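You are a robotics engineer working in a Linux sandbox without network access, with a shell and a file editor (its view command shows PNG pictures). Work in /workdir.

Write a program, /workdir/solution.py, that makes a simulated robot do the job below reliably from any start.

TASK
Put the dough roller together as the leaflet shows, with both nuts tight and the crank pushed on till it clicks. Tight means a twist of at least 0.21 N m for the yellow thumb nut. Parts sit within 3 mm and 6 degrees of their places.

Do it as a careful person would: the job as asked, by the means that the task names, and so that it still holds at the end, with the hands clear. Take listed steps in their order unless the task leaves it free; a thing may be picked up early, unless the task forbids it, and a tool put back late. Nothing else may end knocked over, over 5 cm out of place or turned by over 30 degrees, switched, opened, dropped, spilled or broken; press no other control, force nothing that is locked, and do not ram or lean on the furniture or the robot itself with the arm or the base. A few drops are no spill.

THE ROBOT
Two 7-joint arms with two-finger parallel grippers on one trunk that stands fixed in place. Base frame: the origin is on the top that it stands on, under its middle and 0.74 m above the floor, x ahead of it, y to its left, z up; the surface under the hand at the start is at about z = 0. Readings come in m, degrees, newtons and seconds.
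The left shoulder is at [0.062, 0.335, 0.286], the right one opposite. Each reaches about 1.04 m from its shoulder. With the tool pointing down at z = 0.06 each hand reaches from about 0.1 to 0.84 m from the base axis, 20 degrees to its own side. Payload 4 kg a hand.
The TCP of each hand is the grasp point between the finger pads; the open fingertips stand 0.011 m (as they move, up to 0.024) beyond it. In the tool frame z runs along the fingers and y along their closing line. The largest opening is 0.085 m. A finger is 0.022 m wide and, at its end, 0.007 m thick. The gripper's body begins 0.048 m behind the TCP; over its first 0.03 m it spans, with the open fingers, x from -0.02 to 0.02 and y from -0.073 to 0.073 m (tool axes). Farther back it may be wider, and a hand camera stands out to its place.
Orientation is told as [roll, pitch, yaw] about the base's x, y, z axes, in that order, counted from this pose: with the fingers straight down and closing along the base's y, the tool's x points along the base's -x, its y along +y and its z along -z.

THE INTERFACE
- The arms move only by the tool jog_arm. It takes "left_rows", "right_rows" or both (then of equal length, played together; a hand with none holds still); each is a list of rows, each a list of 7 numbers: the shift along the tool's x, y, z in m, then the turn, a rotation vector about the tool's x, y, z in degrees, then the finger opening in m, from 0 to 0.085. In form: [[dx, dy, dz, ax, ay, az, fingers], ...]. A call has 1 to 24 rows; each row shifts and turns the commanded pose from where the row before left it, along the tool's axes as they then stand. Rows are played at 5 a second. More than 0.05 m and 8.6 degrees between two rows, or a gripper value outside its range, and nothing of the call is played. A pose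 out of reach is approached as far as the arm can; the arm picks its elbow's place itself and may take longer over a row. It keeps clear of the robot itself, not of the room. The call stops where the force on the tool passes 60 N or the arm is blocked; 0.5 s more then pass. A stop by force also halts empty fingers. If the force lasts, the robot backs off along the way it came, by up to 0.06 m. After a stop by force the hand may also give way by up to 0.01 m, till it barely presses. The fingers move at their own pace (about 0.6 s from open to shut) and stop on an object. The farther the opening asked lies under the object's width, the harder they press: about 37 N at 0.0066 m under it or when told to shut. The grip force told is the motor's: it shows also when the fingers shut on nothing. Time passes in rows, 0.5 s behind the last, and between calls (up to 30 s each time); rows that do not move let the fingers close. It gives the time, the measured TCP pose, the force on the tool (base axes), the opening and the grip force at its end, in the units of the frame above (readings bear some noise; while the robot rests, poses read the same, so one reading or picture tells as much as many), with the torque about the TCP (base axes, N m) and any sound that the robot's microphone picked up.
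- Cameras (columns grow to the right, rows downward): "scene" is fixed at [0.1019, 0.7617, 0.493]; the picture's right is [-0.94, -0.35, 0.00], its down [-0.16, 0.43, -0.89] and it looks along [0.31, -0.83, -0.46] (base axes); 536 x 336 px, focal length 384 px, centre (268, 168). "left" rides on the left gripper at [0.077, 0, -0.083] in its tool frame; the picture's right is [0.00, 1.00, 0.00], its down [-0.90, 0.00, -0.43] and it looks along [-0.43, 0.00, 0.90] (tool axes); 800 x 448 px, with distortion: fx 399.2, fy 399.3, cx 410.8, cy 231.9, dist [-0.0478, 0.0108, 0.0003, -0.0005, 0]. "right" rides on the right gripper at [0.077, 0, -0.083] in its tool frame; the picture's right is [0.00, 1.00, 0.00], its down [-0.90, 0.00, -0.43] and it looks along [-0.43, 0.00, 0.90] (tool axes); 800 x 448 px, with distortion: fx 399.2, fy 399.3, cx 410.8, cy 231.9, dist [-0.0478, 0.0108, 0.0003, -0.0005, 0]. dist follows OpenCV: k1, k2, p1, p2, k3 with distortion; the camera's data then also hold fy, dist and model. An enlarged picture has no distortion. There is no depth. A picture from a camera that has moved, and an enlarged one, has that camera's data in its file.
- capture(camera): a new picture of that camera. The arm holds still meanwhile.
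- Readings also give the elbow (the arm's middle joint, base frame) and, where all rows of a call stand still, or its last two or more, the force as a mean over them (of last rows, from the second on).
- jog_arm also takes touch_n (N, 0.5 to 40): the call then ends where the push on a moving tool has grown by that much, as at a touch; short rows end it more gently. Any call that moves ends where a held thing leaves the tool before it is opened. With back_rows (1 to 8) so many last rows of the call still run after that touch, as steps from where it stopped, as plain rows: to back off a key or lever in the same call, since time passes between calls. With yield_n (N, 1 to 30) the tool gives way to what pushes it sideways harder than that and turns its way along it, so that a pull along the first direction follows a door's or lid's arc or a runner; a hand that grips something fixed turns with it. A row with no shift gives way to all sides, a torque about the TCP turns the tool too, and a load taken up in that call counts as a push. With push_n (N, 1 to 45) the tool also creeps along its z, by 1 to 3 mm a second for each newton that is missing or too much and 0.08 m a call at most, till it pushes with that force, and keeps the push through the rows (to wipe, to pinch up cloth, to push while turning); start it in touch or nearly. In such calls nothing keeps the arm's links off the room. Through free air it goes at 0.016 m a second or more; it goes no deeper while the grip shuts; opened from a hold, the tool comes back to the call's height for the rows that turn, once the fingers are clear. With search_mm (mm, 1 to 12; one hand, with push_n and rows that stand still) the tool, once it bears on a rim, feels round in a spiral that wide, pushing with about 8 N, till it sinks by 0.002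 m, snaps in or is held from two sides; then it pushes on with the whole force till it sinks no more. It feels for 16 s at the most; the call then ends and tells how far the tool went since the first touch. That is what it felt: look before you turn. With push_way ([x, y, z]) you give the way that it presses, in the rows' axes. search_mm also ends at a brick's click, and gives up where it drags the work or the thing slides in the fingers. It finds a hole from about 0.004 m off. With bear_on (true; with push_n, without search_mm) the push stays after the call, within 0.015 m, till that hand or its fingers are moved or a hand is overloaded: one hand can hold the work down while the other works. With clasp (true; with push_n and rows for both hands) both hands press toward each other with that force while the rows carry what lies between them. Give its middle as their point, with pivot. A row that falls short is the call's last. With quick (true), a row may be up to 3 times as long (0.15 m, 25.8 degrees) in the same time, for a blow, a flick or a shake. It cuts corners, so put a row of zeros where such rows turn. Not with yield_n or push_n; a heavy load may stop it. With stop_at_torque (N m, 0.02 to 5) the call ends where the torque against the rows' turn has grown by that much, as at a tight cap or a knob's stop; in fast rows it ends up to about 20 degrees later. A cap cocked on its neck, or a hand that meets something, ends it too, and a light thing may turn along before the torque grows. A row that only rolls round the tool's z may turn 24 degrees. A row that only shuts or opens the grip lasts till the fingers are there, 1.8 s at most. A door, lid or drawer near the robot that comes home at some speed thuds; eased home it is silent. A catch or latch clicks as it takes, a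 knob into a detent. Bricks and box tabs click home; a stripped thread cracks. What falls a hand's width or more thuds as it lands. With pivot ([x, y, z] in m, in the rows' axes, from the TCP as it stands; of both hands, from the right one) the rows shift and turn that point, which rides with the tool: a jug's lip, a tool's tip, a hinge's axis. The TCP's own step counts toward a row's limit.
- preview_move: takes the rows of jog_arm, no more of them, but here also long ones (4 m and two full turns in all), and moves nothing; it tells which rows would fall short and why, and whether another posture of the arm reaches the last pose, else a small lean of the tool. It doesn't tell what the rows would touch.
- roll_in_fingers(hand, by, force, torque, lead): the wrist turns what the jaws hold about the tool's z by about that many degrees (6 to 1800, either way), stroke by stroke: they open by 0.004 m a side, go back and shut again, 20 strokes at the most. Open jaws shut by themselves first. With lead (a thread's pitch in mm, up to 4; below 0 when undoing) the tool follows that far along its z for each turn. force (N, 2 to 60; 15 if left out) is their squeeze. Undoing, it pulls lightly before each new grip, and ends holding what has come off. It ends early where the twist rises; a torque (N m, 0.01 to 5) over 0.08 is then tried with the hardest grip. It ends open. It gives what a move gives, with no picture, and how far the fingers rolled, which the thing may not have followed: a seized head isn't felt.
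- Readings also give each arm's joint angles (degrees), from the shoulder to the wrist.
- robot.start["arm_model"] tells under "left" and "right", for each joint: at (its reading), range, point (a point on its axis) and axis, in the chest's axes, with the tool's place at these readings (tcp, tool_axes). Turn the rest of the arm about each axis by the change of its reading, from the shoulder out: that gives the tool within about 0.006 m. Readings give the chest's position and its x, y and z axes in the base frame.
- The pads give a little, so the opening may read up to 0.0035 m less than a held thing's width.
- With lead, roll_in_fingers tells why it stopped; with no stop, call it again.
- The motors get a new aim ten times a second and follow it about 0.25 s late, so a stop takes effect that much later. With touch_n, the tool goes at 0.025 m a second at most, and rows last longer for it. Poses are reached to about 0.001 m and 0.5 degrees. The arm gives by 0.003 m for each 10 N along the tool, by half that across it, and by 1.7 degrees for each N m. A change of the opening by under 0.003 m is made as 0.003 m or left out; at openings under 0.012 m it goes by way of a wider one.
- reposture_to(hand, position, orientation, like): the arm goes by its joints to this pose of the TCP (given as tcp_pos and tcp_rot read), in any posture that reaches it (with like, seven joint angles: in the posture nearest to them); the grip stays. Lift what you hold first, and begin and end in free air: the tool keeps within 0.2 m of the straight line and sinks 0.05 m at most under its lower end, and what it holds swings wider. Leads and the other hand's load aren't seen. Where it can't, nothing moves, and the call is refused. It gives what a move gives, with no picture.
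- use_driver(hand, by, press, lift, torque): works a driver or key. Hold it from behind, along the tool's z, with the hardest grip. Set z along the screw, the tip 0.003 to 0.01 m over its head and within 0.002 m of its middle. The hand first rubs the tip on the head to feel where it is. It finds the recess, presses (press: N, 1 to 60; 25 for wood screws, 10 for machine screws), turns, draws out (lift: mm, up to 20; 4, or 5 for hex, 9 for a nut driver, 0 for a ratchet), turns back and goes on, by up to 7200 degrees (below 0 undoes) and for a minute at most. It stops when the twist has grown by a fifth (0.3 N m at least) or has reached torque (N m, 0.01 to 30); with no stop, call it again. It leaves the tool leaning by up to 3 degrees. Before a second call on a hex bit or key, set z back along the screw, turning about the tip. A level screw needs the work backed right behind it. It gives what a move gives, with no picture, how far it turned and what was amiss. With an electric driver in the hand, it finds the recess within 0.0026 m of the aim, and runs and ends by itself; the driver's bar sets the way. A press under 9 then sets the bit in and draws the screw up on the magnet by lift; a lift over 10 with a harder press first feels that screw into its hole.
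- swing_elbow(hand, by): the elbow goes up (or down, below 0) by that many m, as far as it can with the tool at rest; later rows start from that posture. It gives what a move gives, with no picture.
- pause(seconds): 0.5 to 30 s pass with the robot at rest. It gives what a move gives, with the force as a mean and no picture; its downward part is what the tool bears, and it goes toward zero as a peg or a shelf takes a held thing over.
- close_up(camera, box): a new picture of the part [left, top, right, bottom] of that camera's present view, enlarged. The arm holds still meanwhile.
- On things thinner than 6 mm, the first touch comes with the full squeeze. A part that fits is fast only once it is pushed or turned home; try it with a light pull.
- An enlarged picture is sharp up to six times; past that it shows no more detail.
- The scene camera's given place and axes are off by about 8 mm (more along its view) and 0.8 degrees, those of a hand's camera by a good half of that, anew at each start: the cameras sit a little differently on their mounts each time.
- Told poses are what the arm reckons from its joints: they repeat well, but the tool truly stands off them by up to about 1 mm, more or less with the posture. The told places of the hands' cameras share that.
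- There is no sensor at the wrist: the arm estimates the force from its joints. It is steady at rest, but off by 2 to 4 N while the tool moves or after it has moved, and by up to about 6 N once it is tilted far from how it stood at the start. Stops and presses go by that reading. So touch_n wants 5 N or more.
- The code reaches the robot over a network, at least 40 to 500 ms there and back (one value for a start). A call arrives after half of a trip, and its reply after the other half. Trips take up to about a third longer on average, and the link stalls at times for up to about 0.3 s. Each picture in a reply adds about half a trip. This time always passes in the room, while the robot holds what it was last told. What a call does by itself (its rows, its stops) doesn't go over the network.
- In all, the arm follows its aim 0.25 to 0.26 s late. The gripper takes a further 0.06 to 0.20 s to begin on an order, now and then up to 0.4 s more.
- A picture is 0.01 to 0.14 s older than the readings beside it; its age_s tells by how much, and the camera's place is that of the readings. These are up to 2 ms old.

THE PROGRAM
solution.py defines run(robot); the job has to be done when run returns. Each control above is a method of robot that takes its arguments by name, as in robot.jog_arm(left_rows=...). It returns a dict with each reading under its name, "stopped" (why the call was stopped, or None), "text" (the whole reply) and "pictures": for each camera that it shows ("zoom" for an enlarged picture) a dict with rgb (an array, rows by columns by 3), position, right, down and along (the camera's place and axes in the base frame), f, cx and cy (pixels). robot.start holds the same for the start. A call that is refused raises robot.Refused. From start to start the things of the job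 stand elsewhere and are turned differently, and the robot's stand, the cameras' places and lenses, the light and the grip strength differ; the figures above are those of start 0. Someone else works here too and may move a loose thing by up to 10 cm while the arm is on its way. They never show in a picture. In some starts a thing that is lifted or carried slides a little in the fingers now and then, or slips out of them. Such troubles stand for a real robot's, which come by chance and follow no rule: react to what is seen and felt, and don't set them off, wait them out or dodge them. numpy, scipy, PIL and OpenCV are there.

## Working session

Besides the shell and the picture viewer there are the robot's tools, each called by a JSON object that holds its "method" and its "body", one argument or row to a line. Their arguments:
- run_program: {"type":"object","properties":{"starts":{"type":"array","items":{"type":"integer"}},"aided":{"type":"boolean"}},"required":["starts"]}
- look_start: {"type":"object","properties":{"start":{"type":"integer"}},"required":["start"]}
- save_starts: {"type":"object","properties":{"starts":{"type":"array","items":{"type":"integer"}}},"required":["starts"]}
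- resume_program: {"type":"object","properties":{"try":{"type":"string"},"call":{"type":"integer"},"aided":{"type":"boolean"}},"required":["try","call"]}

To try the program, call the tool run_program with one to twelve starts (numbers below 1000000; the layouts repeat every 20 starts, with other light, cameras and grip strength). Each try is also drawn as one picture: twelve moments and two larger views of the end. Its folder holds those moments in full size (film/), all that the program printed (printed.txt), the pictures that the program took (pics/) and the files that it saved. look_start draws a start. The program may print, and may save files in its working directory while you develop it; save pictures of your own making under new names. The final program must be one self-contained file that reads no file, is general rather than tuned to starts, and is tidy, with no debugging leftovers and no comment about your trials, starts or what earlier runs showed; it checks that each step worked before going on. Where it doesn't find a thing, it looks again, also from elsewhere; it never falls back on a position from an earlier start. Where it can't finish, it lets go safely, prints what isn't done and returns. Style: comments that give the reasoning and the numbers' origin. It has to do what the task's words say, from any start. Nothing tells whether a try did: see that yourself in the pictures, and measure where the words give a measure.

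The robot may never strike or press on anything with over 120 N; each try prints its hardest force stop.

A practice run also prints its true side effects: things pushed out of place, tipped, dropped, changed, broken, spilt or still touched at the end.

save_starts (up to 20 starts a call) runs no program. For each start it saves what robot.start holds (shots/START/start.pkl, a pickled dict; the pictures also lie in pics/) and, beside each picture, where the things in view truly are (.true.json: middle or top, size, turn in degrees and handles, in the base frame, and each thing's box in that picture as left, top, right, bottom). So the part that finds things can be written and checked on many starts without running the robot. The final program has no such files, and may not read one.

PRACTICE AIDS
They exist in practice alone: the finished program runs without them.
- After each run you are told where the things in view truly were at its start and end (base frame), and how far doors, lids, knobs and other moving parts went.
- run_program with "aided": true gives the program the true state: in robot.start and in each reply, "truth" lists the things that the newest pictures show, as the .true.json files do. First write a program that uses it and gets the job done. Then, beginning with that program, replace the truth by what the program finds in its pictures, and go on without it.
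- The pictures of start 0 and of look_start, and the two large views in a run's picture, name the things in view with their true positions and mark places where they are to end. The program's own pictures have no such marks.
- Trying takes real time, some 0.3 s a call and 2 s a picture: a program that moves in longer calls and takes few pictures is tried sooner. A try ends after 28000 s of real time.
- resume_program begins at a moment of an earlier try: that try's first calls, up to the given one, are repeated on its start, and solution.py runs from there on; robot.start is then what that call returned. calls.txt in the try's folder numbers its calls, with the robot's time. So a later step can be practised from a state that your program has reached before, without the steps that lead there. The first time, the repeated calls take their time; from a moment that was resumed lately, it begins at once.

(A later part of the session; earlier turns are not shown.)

```bash
cd /workdir && cat src/c_view.py; ls runs/017_start12 runs/017_start12/film; tmp/lg runs/017_start12 220 | head -70
```

```text
# ---------------------------------------------------------------- fitting outlines to pictures

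# How a camera differs from what is told of it: the mount's error as a pose, and a factor on the focal length.
Optics = collections.namedtuple('Optics', 'mount focal')
NOMINAL_OPTICS = Optics(np.eye(4), 1.0)


class View:
    """One picture, freed of distortion, with the camera's pose and what may hide things in it."""

    def __init__(self, picture, optics=NOMINAL_OPTICS, table_hue=None):
        self.table_hue = table_hue
        self.f, self.centre = picture['f'], np.array([picture['cx'], picture['cy']])
        rgb = np.ascontiguousarray(picture['rgb'])
        if picture.get('dist') is not None:
            lens = np.array([[self.f, 0, self.centre[0]], [0, picture['fy'], self.centre[1]], [0, 0, 1]])
            ideal = lens.copy()
            ideal[1, 1] = self.f
            maps = cv2.initUndistortRectifyMap(lens, np.asarray(picture['dist'], float), None, ideal,
                                               rgb.shape[1::-1], cv2.CV_32FC1)
            rgb = cv2.remap(rgb, *maps, cv2.INTER_CUBIC, borderMode=cv2.BORDER_REPLICATE)
        # The told centre counts from the picture's corner, array indices from the first pixel's middle.
        self.centre = self.centre - 0.5
        self.rgb = cv2.GaussianBlur(rgb.astype(np.float32), (0, 0), 0.7)
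        self.size = np.array(rgb.shape[1::-1])
        self.told = np.eye(4)
        axes = np.array([picture['right'], picture['down'], picture['along']]).T
        self.told[:3, :3] = Rotation.from_matrix(axes).as_matrix()
        self.told[:3, 3] = picture['position']
        self.told_f = self.f
        self.correct(optics)
        self.screens, self.robot = [], np.zeros((0, 4))

    def correct(self, optics):
        self.pose, self.f = self.told @ optics.mount, self.told_f * optics.focal
        self.masks = self.robot_mask = None

    def pixels(self, in_camera):
        return in_camera[..., :2] / np.maximum(in_camera[..., 2:], 1e-3) * self.f + self.centre

    def project(self, points):
        return self.pixels(apply(inv(self.pose), points))

    def rays(self, pixels):
        pixels = np.asarray(pixels, float)
        return np.concatenate([(pixels - self.centre) / self.f, np.ones(pixels.shape[:-1] + (1,))], axis=-1)

    def on_level(self, pixels, z):
        """Where the pixels' rays meet the level z."""
        rays = self.rays(pixels) @ self.pose[:3, :3].T
        return self.pose[:3, 3] + rays * (z - self.pose[2, 3]) / np.minimum(rays[..., 2:], -1e-3)

    def inside(self, pixels, margin=0):
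        return np.all((pixels >= margin) & (pixels <= self.size - 1 - margin), axis=-1)

    def faces(self, shape, pose):
        """Whether the shape lies before the camera, with its middle in the picture or nearly."""
        middle = apply(inv(self.pose) @ pose, shape.middle)
        return middle[2] > 0.7 * shape.radius and self.inside(self.pixels(middle), -40)

    def sample(self, image, pixels):
        pixels = pixels.astype(np.float32)
        return cv2.remap(image, pixels[..., 0], pixels[..., 1], cv2.INTER_LINEAR, borderMode=cv2.BORDER_REPLICATE)

    def polygons(self, shape, pose):
        """The outline, in pixels, of each piece that lies before the camera, with its shade."""
        to_camera = inv(self.pose) @ pose
        for solid in shape.solids:
            corners = apply(to_camera, solid.corners)
            corners = corners[corners[:, 2] > 0.01]
            if len(corners) > 2:
                pixels = np.clip(self.pixels(corners), -2e4, 2e4).astype(np.float32)
                yield cv2.convexHull(pixels)[:, 0], solid.shade

    def paint(self, bodies, shades):
        """Masks of the pixels that the (shape, pose) pairs cover: with any piece, and with one of these shades."""
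        polygons = [each for body in bodies for each in self.polygons(*body)]
        return (filled([polygon for polygon, _ in polygons], self.size),
                filled([polygon for polygon, shade in polygons if shade in shades], self.size))

    def behind_robot(self, in_camera, margin):
        """Which of these points (in the camera's axes) the robot hides, grown by a margin."""
        balls = placed(inv(self.pose), self.robot).astype(np.float32)
        balls = balls[balls[:, 2] > 0]
        length = np.linalg.norm(in_camera, axis=1)[:, None]
        ahead = (in_camera / length).astype(np.float32) @ balls[:, :3].T
        grazing = np.sqrt(np.maximum((balls[:, :3] ** 2).sum(1) - (balls[:, 3] + margin) ** 2, 1e-6))
        return np.any((ahead > grazing) & (ahead < length), axis=1)

    def paint_robot(self, margin):
        pixels = np.stack(np.meshgrid(*(np.arange(1.5, side, 4) for side in self.size)), -1)
        mask = self.behind_robot(self.rays(pixels).reshape(-1, 3) * 2, margin).reshape(pixels.shape[:2])
        return cv2.resize(mask.astype(np.uint8), self.size, interpolation=cv2.INTER_LINEAR)


def filled(polygons, size):
    mask = np.zeros(size[::-1], np.uint8)
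    for polygon in polygons:
        cv2.fillConvexPoly(mask, np.round(polygon * 4).astype(np.int32), 1, shift=2)
    return mask


def outline(view, shape, pose, count=300):
    """Points of the shape's visible contours (in its own axes) and their outward normals in the picture."""
    to_camera = inv(view.pose) @ pose
    loops = []
    for solid in shape.solids:
        corners = apply(to_camera, solid.corners)
        if corners[:, 2].min() > 0.005:
            order = cv2.convexHull(view.pixels(corners).astype(np.float32), returnPoints=False)[:, 0]
            loops.append((corners[order], solid.rounding, solid.shade))
    for facing, centre, rim in shape.holes:
        sight = apply(to_camera, centre)
        if to_camera[:3, :3] @ facing @ sight < -0.08 * np.linalg.norm(sight):
            loops.append((apply(to_camera, rim), 0.0, 'hole'))
    if not loops:
        return np.zeros((0, 3)), np.zeros((0, 2))
    lengths = [np.linalg.norm(np.roll(view.pixels(loop), -1, 0) - view.pixels(loop), axis=1) for loop, _, _ in loops]
    spacing = np.clip(sum(length.sum() for length in lengths) / count, 1.5, 10.0)
    points, normals, shades = [], [], []
    for (loop, rounding, shade), length in zip(loops, lengths):
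        sense = -1 if shade == 'hole' else 1
        ends = np.cumsum(length)
        at = np.arange(spacing / 2, ends[-1], spacing / 2 if sense < 0 else spacing)
        side = np.searchsorted(ends, at)
        start, end = loop[side], np.roll(loop, -1, 0)[side]
        part = (1 - (ends[side] - at) / length[side])[:, None]
        part = part * start[:, 2:] / (part * start[:, 2:] + (1 - part) * end[:, 2:])
        away = np.cross(start, end)
        away *= (-sense * np.sign(away @ loop.mean(0)) / np.linalg.norm(away, axis=1))[:, None]
        points.append(start + part * (end - start) + away * rounding)
        normals.append(away[:, :2] / np.linalg.norm(away[:, :2], axis=1)[:, None])
        shades += [shade] * len(at)
    points, normals, shades = np.vstack(points), np.vstack(normals), np.array(shades)
    keep = view.inside(view.pixels(points), 4)
    points, normals, shades = points[keep], normals[keep], shades[keep]
    if len(points):
        # A contour counts where the eye, passing just outside it, meets another colour, or the same one at least
        # 6 mm farther on: that leaves out hidden stretches and the seams between pieces.
        pixels, depth = view.pixels(points), points[:, 2]
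        met = shape.ray_depths(to_camera, view.rays(pixels + normals * (0.25 * MM * view.f / depth)[:, None]))
        keep = met.min(1) - depth > np.where(shape.shades[met.argmin(1)] == shades, 6 * MM, -0.8 * MM)
        for other, place in view.screens:
            other_pose = inv(view.pose) @ place
            centre = apply(other_pose, other.middle)
            sights = points / np.linalg.norm(points, axis=1)[:, None]
            near = np.flatnonzero(keep & (np.linalg.norm(np.cross(sights, centre), axis=1) < other.radius + 0.005))
            for offset in (-2, 2) if len(near) else ():
                rays = view.rays(pixels[near] + offset * normals[near])
                keep[near] &= other.ray_depths(other_pose, rays).min(1) > depth[near] + 1 * MM
        keep &= ~view.behind_robot(points, 0.3 * MM)
        points, normals = points[keep], normals[keep]
    return apply(inv(to_camera), points), normals


def edge_peaks(view, pixels, normals, reach):
    """The three clearest colour steps across each contour point: (offsets in pixels, clearness 0..1)."""
    offsets = np.arange(-np.ceil(reach) - 2, np.ceil(reach) + 2.1, 0.5)
    line = pixels[:, None] + offsets[None, :, None] * normals[:, None]
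    along = normals[:, None, ::-1] * [1, -1]
    colours = sum(view.sample(view.rgb, line + k * along) for k in (-1.2, 0, 1.2)) / 3

    def size_of_step(values):
        # Hue counts three times as much as brightness: shadows and rounded rims change only the latter.
        step = values[:, 4:] - values[:, :-4]
        grey = step.mean(2)
        return np.sqrt(grey ** 2 + 9 * ((step - grey[..., None]) ** 2).mean(2))

    # In logarithms a dark part's edge is as clear as a light one's, but they would pull its place to the dark side.
    strength, plain = size_of_step(np.log(colours + 40)), size_of_step(colours)
    left, mid, right = plain[:, :-2], plain[:, 1:-1], plain[:, 2:]
    peak = (mid > left) & (mid >= right)
    place = offsets[3:-3] + 0.25 * (right - left) / np.maximum(2 * mid - left - right, 1e-6)
    strength = np.where(peak, strength[:, 1:-1], 0)
    best = np.argsort(-strength, axis=1)[:, :3]
    strength = np.take_along_axis(strength, best, 1)
    return np.take_along_axis(place, best, 1), strength ** 2 / (strength ** 2 + 0.1 ** 2)


class Match:
    """A shape's contour points in one view, with the picture's edges near them."""

    def __init__(self, view, shape, pose, reach, count=300):
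        self.view = view
        self.points, self.normals = outline(view, shape, pose, count)
        self.places = self.clearness = np.zeros((0, 3))
        if len(self.points):
            pixels = view.project(apply(pose, self.points))
            offsets, self.clearness = edge_peaks(view, pixels, self.normals, reach)
            self.places = np.where(self.clearness > 0, offsets, 1e3) + (pixels * self.normals).sum(1)[:, None]

    def misfit(self, pose, scale):
        """Each point's distance (px) to its likeliest edge, and how much that edge is believed."""
        gaps = self.places - (self.view.project(apply(pose, self.points)) * self.normals).sum(1)[:, None]
        belief = self.clearness / (1 + (gaps / scale) ** 2) ** 2
        best = belief.argmax(1)[:, None]
        return np.take_along_axis(gaps, best, 1)[:, 0], np.take_along_axis(belief, best, 1)[:, 0]

    def gradient(self, pose):
        """Change of each point's place along its normal (px) with a nudge of the pose."""
        points = apply(pose, self.points)
        local = apply(inv(self.view.pose), points)
        pull = np.column_stack([self.normals, -(self.normals * local[:, :2]).sum(1) / local[:, 2]])
        pull = (pull * (self.view.f / local[:, 2:])) @ self.view.pose[:3, :3].T
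        return np.hstack([pull, np.cross(points - pose[:3, 3], pull)])


def fit(views, shape, pose, slack, reach_mm, count=300):
    """Slide the shape till its contours lie on the pictures' edges.

    slack holds how far the pose is expected to be off, as a 6 x n matrix whose columns are nudges of one standard
    deviation; reach_mm is how far edges are first looked for. Returns the pose and the share of the contour (0..1)
    that lies on a clear edge."""
    start, weights = pose, np.zeros(slack.shape[1])
    per_mm = [view.f * MM / max(apply(inv(view.pose) @ pose, shape.middle)[2], 0.03) for view in views]
    reaches = [reach_mm]
    while reaches[-1] * max(per_mm) > 3:
        reaches.append(reaches[-1] / 2)
    for reach in reaches + reaches[-1:]:
        spans = [max(reach * k, 2.5) for k in per_mm]
        matches = [Match(view, shape, pose, span, count) for view, span in zip(views, spans)]
        if sum(len(match.points) for match in matches) < 12:
            return pose, 0.0
        for narrowing in (0.7, 0.5, 0.35, 0.35):
            normal, pull = np.eye(len(weights)), -weights
            for match, span in zip(matches, spans):
                gaps, belief = match.misfit(pose, span * narrowing)
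                rows = match.gradient(pose) @ slack
                # Neighbouring points err together, so each counts as if it were as uncertain as the search is wide.
                weighted = rows * (belief / (0.6 * span) ** 2)[:, None]
                normal, pull = normal + weighted.T @ rows, pull + weighted.T @ gaps
            weights = weights + np.linalg.solve(normal, pull)
            pose = nudged(start, slack @ weights)
    belief = np.concatenate([match.misfit(pose, max(1.5, 0.5 * k))[1] for match, k in zip(matches, per_mm)])
    return pose, float(belief.mean())


def spread(xy_mm=0.0, z_mm=0.0, tilt=0.0, yaw=0.0):
    """Slack for fit: level shift, height, tilt and turn about the vertical (degrees)."""
    return np.diag([xy_mm * MM, xy_mm * MM, z_mm * MM, *np.radians([tilt, tilt, yaw])])


def calibrate(views, shape, poses):
    """A hand camera's true optics, from views in which a standing shape has been fitted one by one.

    Only with the true mount and focal length does the shape stand at one place in all of them. Returns the optics,
    that place, and how far (mm) each view still disagrees."""
    start = levelled(poses[0])
    # Standard deviations: the mount is told to be off by some 5 mm and 0.5 degrees and each pose of the arm by up to
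    # 1 mm; the shape stands level at z = 0.
    expected = np.r_[[5 * MM] * 3, np.radians([0.5] * 3), 0.005, 0.05, 0.05, 0.7 * MM, np.radians([0.1, 0.1, 10]),
                     np.tile(np.r_[[0.4 * MM] * 3, np.radians([0.08] * 3)], len(views))]

    def arrange(x):
        x = x * expected
        optics = Optics(nudged(np.eye(4), x[:6]), 1 + x[6])
        for view in views:
            view.correct(optics)
        place = nudged(start, x[7:13])
        return optics, place, [nudged(view.pose, slip) @ inv(view.pose) @ place
                               for view, slip in zip(views, x[13:].reshape(-1, 6))]

    def across(match, pose):
        return (match.view.project(apply(pose, match.points)) * match.normals).sum(1)

    x = np.zeros(len(expected))
    for _ in range(2):
        matches = [Match(view, shape, pose, 3) for view, pose in zip(views, poses)]
        misfits = [match.misfit(pose, 1.5) for match, pose in zip(matches, poses)]
        targets = [across(match, pose) + gaps for match, pose, (gaps, _) in zip(matches, poses, misfits)]

        def errors(x):
            each = zip(matches, arrange(x)[2], targets, misfits)
            return np.concatenate([x] + [(across(match, pose) - target) * np.sqrt(belief) / 1.5
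                                         for match, pose, target, (_, belief) in each])

        x = least_squares(errors, x, max_nfev=12).x
        optics, place, poses = arrange(x)
    return optics, place, np.array([np.linalg.norm(pose[:3, 3] - place[:3, 3]) / MM for pose in poses])
runs/017_start12:
calls.txt
film
film.png
fits.pkl
log.txt
pics
printed.txt
solution.py

runs/017_start12/film:
00_1229s.png
01_1295s.png
02_1364s.png
03_1438s.png
04_1513s.png
05_1594s.png
06_1594s.png
07_1679s.png
08_1768s.png
09_1862s.png
10_1961s.png
11_2005s.png
STEP 12 crank
PLAN crank right 3.1 [533.62 -369.8 12.07] rank 0 tilt 15 slide 0.0 0.1s
 #530 t1231 jog r 2 [240.6 18.5 217.7] [0.3 0.8 -179.9] F [0.9 3.4 0.2] w 44.1 0.1 
 #531 t1232 jog r 2 [240.1 19. 260.2] [0.3 0.8 -179.9] F [-0.5 1.3 -0.1] w 44.1 0.0 
 #532 t1236 rep r [508.8 -343.3 259.9] [-0.3 -14.9 90.3] F [0.5 2.5 -0.2] w 44.1 0.1 
 #533 t1238 jog r 7 [508.2 -342.1 100.7] [0.1 -15.1 90.4] F [0.4 2.8 -1.7] w 44.1 0.1 
 notice 0.1s ['crank:0.40'] 
 #536 t1241 jog r 2 [508.8 -342. 74.6] [0.4 -15.1 89.6] F [0.1 2.9 0.5] w 44.1 0.1 
 #537 t1244 jog r 9 {'touch_n': 10} [508.5 -342.7 30.9] [-0.3 -14.9 89.8] F [0. 1.6 -0.2] w 44.1 0.1 
 notice 0.1s ['crank:0.34'] 
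 #540 t1247 jog r 2 [508.5 -342.6 31.3] [-0.3 -14.9 89.8] F [-0.1 2. 0. ] w 23.9 31.7 
 #541 t1249 jog r 7 [507.9 -341.8 111.4] [-0.1 -14.9 89.7] F [0.4 2.2 -0.3] w 23.9 31.8 
 fit see_load crank q 0.68 moved [0.16 0.74 -0.91] [-1.62 0.07 -0.56]
 #544 t1253 rep r [335.2 -198.9 155.4] [0. -16.6 90.7] F [0.1 2.3 -1.1] w 23.9 32.3 
 fit see_load crank q 0.7 moved [-0.25 0.1 0.25] [-0.14 0.23 -0.11]
 fit see_frame frame q 0.56 moved [-0.49 -0.94 -0.36] [0.01 0. 0.05]
 #547 t1256 jog r 1 [334.4 -200.2 155. ] [-0.4 -16.9 90.8] F [1.4 1.3 -2. ] w 23.9 31.7 
 #548 t1259 jog r 13 {'touch_n': 10} [335.2 -190.6 93.7] [-0.4 -16.9 90.8] F [0.2 3. -2. ] w 23.9 31.6 
 fit see_load crank q 0.65 moved [0.19 -0.37 -0.15] [-0.18 -0.05 -0.02]
 fit see_frame frame q 0.67 moved [0.28 -0.58 -0. ] [0. 0.01 -0.03]
 #551 t1261 jog r 1 [335.2 -190.5 94. ] [-0.4 -16.9 90.8] F [0.2 2.9 -2. ] w 23.9 31.9 
 #552 t1262 jog r 1 [334.7 -189.5 94.8] [0.2 -16.7 90.6] F [1.5 3.2 -0.9] w 23.9 31.4 
 #553 t1263 jog r 1 [335.2 -190.6 94.4] [-0.3 -16.9 91.3] F [0.7 2.7 -0.7] w 23.9 31.4 
 #554 t1264 jog r 4 {'touch_n': 10} [334.9 -175.5 94.7] [-0.2 -17. 90.7] F [1.1 1.4 -1. ] w 23.9 32.3 
 fit see_load crank q 0.66 moved [0.05 0.32 -0.18] [0.01 -0.05 0.02]
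 fit see_frame frame q 0.63 moved [-0.02 0.42 -0.23] [0. 0.01 0.03]
 #557 t1268 jog r 6 {'touch_n': 9} [335.2 -154. 94.6] [-0.3 -16.7 90.7] F [-0.2 -0.9 -0.6] w 23.9 31.4 
OFF [0.3 1.15 0. ]
 #558 t1269 jog r 2 [335.1 -153.9 94.5] [-0.3 -16.7 90.7] F [-0.5 2. -0.7] w 31.9 0.1 
 #559 t1270 jog r 3 [335.2 -162.5 127.6] [-0.1 -15.3 90.2] F [-0.6 2.6 -1. ] w 31.9 0.0 
 #560 t1272 jog l 2 [300.1 470. 399.6] [0.2 -0.1 179.9] F [-1. 0. -2.2] w 0.0 25.8 
 #561 t1278 rep l [334.4 -29.3 242. ] [0.3 0. 0.2] F [1.3 2.3 -1.2] w 0.0 25.7 
 #562 t1281 jog l 12 {'touch_n': 7} [334.9 -28.9 203.2] [-0.3 0.2 0.3] F [-0.2 0.7 0.1] w 0.0 25.9 TOUCH12
 #563 t1282 jog l 4 {'push_n': 25, , 'bear_on': True} [334.8 -28.8 203.1] [-0.6 -0.1 0.3] F [-4.8 6.7 25.8] w 0.0 21.7 
 #564 t1283 jog r 2 [335.2 -206.6 128.1] [-0.1 -15.4 90.2] F [0.8 2.8 -1.4] w 31.9 0.0 
 #565 t1284 jog r 2 [335.2 -206.2 128. ] [0.3 -15.1 90.1] F [0.6 1.8 -0.6] w 0.0 24.6 
 #566 t1287 jog r 8 {'touch_n': 10} [334.4 -197.2 93.2] [0. -14.9 90.1] F [0.9 1.6 0. ] w 0.0 24.9 
 #567 t1289 jog r 9 {'touch_n': 8} [336.3 -180.7 93.8] [-0.1 -14.9 90.1] F [-0.3 2.2 -0.1] w 0.0 24.8 
 #568 t1291 jog r 5 {'push_n': 14, } [336.4 -172.7 94.1] [-0.2 -14.3 89.7] F [-0.7 -14. 1.8] w 0.0 22.1 
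 #569 t1292 jog r 5 {'push_n': 21, } [336.4 -172.5 94.2] [-0.2 -14. 89.5] F [-0.3 -20.8 2.8] w 0.0 21.9 
 #570 t1294 jog r 5 {'push_n': 28, } [336.5 -172.2 94.3] [-0.1 -13.6 89.3] F [-1.3 -29.1 4.1] w 0.0 21.9 
 #571 t1295 jog r 5 {'push_n': 36, } [336.6 -171.9 94.4] [-0.1 -13.3 89.1] F [-0.8 -36.1 4.9] w 0.0 22.2 
 #572 t1297 jog r 5 {'push_n': 45, } [336.6 -171.6 94.5] [0. -12.8 88.9] F [-0.3 -45.9 6.1] w 0.0 21.8 
 #573 t1298 jog r 3 [333.8 -176.6 92.9] [-0.1 -17.1 91.3] F [0.8 2.7 -0.3] w 0.0 25.2 
 #574 t1299 jog l 4 [335. -29.5 229.3] [-0.3 0. -0.1] F [0.7 1. -0.1] w 0.0 25.8 
PRINT Trouble: the left hand stopped short: None.
 #575 t1301 jog r 4 [335.5 -206.2 127.3] [-0.1 -15.2 90.3] F [-0.2 2.7 0.4] w 0.0 24.9 
 #576 t1306 rep l [300.2 469.9 399.7] [0.1 -0.1 179.9] F [0.8 1.6 -3. ] w 0.0 25.4 
 #577 t1308 jog r 6 [335.1 -206.7 260.1] [-0.1 -15.1 90.3] F [-0.1 1.9 -0.4] w 0.0 24.6 
 #578 t1311 rep r [349.7 -39.9 392.3] [0.1 15.7 179.9] F [0.4 2.1 1.7] w 0.0 25.2 
 #581 t1317 rep r [411.5 -270.7 207.4] [0.2 -24.5 119.9] F [-0.4 1.9 -0.4] w 0.0 24.7 
 fit inspect frame q 0.62 moved [0.66 -1.39 -0.14] [0.01 -0.02 0.18]
 #584 t1322 rep r [306.7 -270.5 207.8] [-0.4 -24.6 60.1] F [0.3 2.9 -0.3] w 0.0 24.5 
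 fit inspect frame q 0.66 moved [-0.77 0.54 -0.27] [0. -0.02 -0.19]
 #587 t1326 rep r [359.4 -284.5 207.5] [0.2 -24.4 89.9] F [0.4 2.7 -0.7] w 0.0 25.4 
 fit inspect frame q 0.59 moved [0.18 -0.23 -0.16] [0. 0.02 0.21]
 VIEW 583 0.07 0.13
 VIEW 586 0.05 0.17
 VIEW 589 0.03 0.16
INSPECT crank None frame [314.52 -41.12] 0.2
 TRUTH crank [0.33, -0.235, 0.012] 81.0 89
 TRUTH dough roller frame [0.315, -0.04, 0.084] -90.0 0
 #590 t1332 rep r [359. -176.4 223.6] [-0.1 10.6 -180. ] F [0.3 1.8 0.6] w 0.0 24.9 
 notice 0.1s [] new [('crank', ([329.88, -235.39, 12.07]), 0)] 
 #593 t1336 rep r [388.5 -235.7 169.6] [0.2 -6.4 179.8] F [-0.7 2.2 0.7] w 0.0 25.1 
 #596 t1342 rep r [329.8 -294. 169.5] [-0.1 -6.5 90.2] F [2.4 2.4 0.4] w 0.0 24.3 
 #599 t1351 rep r [330.2 -176.7 169.3] [-0.1 -6.6 -90.2] F [-0.4 2.7 -0.2] w 0.0 25.4 
EXAMINE crank [329.88 -235.39 12.07] -> crank [329.55 -234.71 12.07] 0 82
 TRUTH crank [0.33, -0.235, 0.012] 81.0 89
PLAN crank left 2.9 [329.55 -234.71 12.07] rank 0 tilt 15 slide 0.0 0.1s
```

View /workdir/runs/017_start12/film.png

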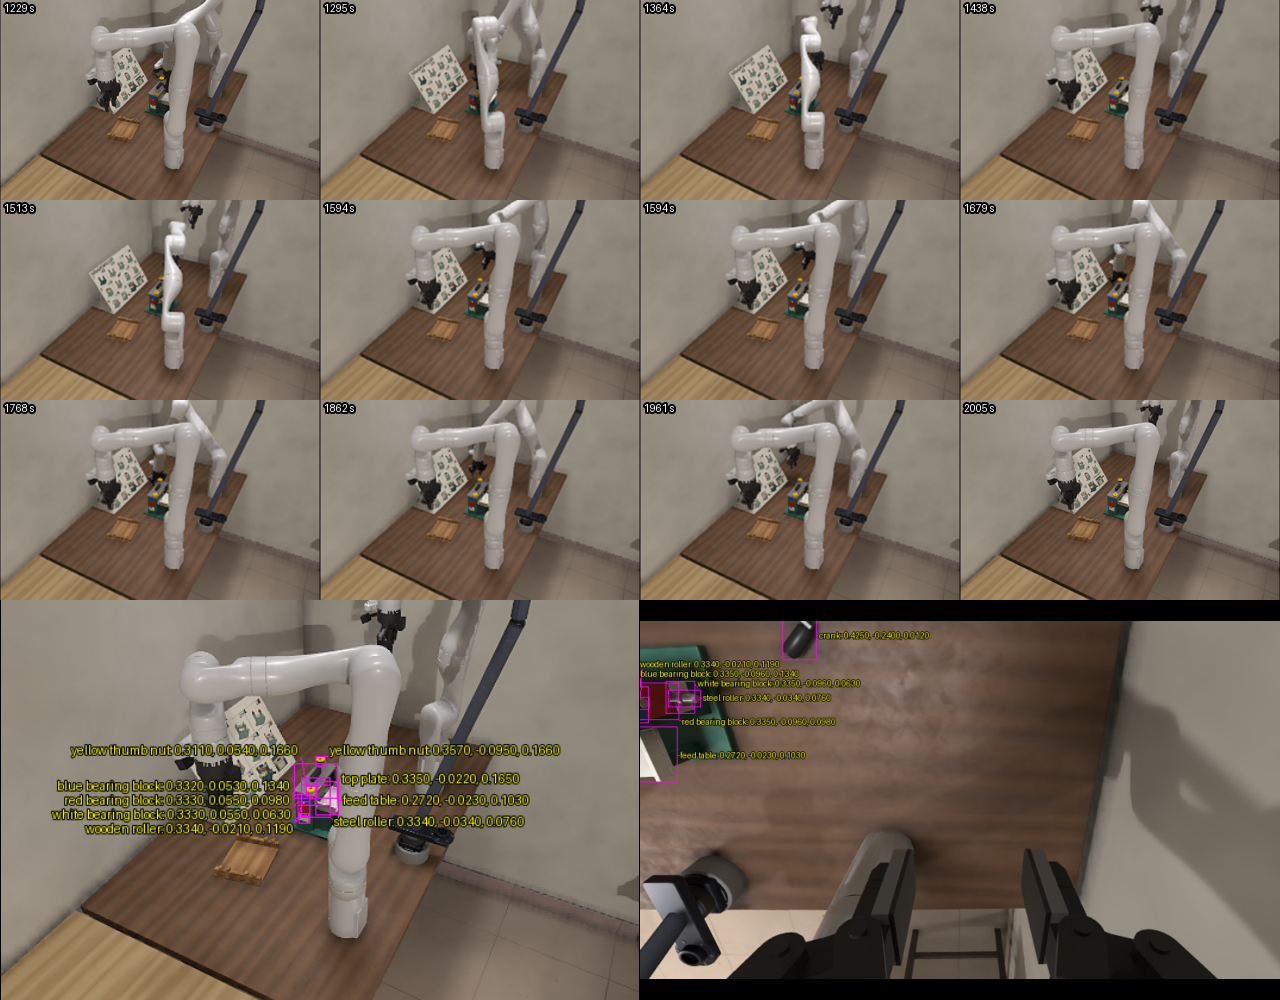

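```bash
cd /workdir && cat tmp/show.py; tmp/lg runs/014_start12 230 | awk '/STEP 12|crank/{f=1} f' | tail -45
```

```text
# show.py rundir cols n1 n2 ... | -list
from dev import *
KINDS={k.name:k for k in KIT}
SHAPES={k.name:k.shape for k in KIT};SHAPES.update(frame=FRAME,mast=MAST,leaflet=LEAFLET,rest=ROLLER_REST)
def records(d,name='fits.pkl'):
    out=[]
    with open(d+'/'+name,'rb') as f:
        while True:
            try: out.append(pickle.load(f))
            except EOFError: return out
def mkview(r):
    p=dict(r['picture']);p['rgb']=cv2.imdecode(p['jpg'],1);v=View(p);v.pose,v.f,v.table_hue,v.robot=r['pose'],r['f'],r['hue'],r['robot'].astype(float)
    v.screens=[(SHAPES[a],b) for a,b in r['screens']];return v
def overlay(rs,scale=1):
    im=None
    for i,r in enumerate(rs):
        v=mkview(r)
        if im is not None: v.rgb=im[:,:,::-1].astype(np.float32)
        im=draw(v,[(SHAPES[a],b) for a,b in r['bodies'] if v.faces(SHAPES[a],b) or a=='frame'],1,col=(0,255,255) if r['tag']=='frame' else (255,0,255))
    cv2.putText(im,str(rs[0]['n']),(3,18),0,.7,(0,255,0),2)
    return cv2.resize(im,None,fx=scale,fy=scale,interpolation=cv2.INTER_AREA) if scale!=1 else im
if __name__=='__main__':
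    R=records(sys.argv[1]);cols=int(sys.argv[2]);ims=[]
    for n in sys.argv[3:]:
        rs=[r for r in R if r['n']==int(n)];last={r['tag']:r for r in rs}
        ims.append(overlay(list(last.values())))
    sheet(ims,cols)
 #554 t1264 jog r 1 [333.9 -189.9 94.4] [-0.4 -16.4 90.8] F [0.3 1.2 -0.5] w 23.9 31.6 
 #555 t1265 jog r 3 {'touch_n': 10} [334. -174.7 93.4] [-0.5 -17.1 90.8] F [0.7 1.4 -0.8] w 23.9 31.9 
 fit see_load crank q 0.64 moved [-0.23 -0.01 -0.47] [-0.16 0.01 -0.02]
 fit see_both frame q 0.54 moved [0.03 -0.03 -0.09] [0. -0.01 0.15]
 #558 t1268 jog r 1 [335.8 -175. 94.3] [0. -16.8 90.7] F [1.4 2.2 -0.4] w 23.9 31.8 
 #559 t1269 jog r 1 [334.5 -175.2 94. ] [-0.2 -16.4 91.2] F [2. 1.7 -0.8] w 23.9 31.8 
 #560 t1269 jog r 1 [335.2 -175.1 94.7] [-0.4 -17.2 90.7] F [0.4 2.9 -0.7] w 23.9 31.7 
SNAP c1 560
 #561 t1271 jog r 6 {'touch_n': 8} [334.2 -153.3 93.8] [-0.4 -16.9 91.2] F [1.1 1.8 -0.1] w 23.9 31.9 
OFF [-0.77 1.81 -0.41]
 TRUTH crank [0.36, -0.179, 0.075] 1.0 91
 TRUTH steel roller [0.335, -0.053, 0.076] 176.0 90
 TRUTH dough roller frame [0.315, -0.04, 0.084] -90.0 0
 #564 t1275 jog r 8 {'push_n': 10, } [334.6 -151.3 93.5] [-0.3 -16.3 90.7] F [2. -10. 3.1] w 23.9 31.8 
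OFF [-0.32 3.61 -0.8 ]
 TRUTH crank [0.36, -0.177, 0.075] 0.0 90
 TRUTH steel roller [0.335, -0.052, 0.076] 154.0 90
 TRUTH dough roller frame [0.315, -0.04, 0.084] -90.0 0
 #567 t1279 jog r 8 {'push_n': 20, } [334.6 -146.2 93.7] [-0.3 -16.1 90.5] F [1.5 -16.8 0.1] w 23.9 31.8 {'heard': 'snap'}
 TEXT ['heard: snap']
OFF [-0.27 8.65 -0.64]
 TRUTH crank [0.36, -0.176, 0.076] 0.0 90
 TRUTH steel roller [0.335, -0.052, 0.076] 177.0 90
 TRUTH dough roller frame [0.315, -0.04, 0.084] -90.0 0
 #570 t1283 jog r 8 {'push_n': 30, } [335.2 -141.1 93.4] [-0.2 -15.6 90.4] F [0.5 -29.4 2.5] w 23.6 31.4 
OFF [0.32 13.59 -1.02]
 TRUTH crank [0.361, -0.174, 0.076] 0.0 90
 TRUTH steel roller [0.335, -0.05, 0.076] -180.0 90
 TRUTH dough roller frame [0.315, -0.038, 0.084] -90.0 0
 #573 t1288 jog r 8 {'push_n': 44, } [335.6 -110.4 93.5] [-0.3 -15.6 90.8] F [1.9 -24.8 -0.3] w 23.9 32.0 
OFF [0.77 44.29 -0.92]
 TRUTH crank [0.362, -0.144, 0.075] 2.0 90
 TRUTH steel roller [0.333, -0.02, 0.076] -179.0 90
 TRUTH dough roller frame [0.313, -0.008, 0.084] -88.0 0
 #576 t1291 jog r 2 [335.6 -110.7 93.4] [-0.2 -15.5 90.9] F [0.1 2.1 -0.1] w 39.9 0.1 
 TRUTH crank [0.336, -0.145, 0.051] 180.0 90
 #579 t1294 jog r 3 [332.4 -105.9 149.1] [-0.3 -15.8 91.2] F [1.4 -11.9 -12.7] w 39.5 0.0 
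Traceback (most recent call last):
 File "solution.py", line 1733, in run
 a.set_opening(.04);a.load=None;a.look();logtruth('crank');a.line(raised(a.pose,.06));cell.act('pause',seconds=5);a.look();logtruth('crank')
 ~~~~~~^^^^^^^^^^^^^^^^^^^^
 File "solution.py", line 845, in line
 raise Trouble(f"the {self.name} hand stopped short: {self.cell.reading['stopped']}")
<run_path>.Trouble: the right hand stopped short: None
```

```bash
cd /workdir && python3 tmp/show.py runs/017_start12 2 535 539 546 556 && ls runs/017_start12/pics | head -30
```

```text
591_right.json
591_right.png
597_right.json
597_right.png
601_right.json
601_right.png
605_zoom.json
605_zoom.png
608_zoom.json
608_zoom.png
612_zoom.json
612_zoom.png
618_zoom.json
618_zoom.png
643_right.json
643_right.png
646_zoom.json
646_zoom.png
649_zoom.json
649_zoom.png
652_zoom.json
652_zoom.png
655_right.json
655_right.png
658_zoom.json
658_zoom.png
661_zoom.json
661_zoom.png
664_zoom.json
664_zoom.png
```

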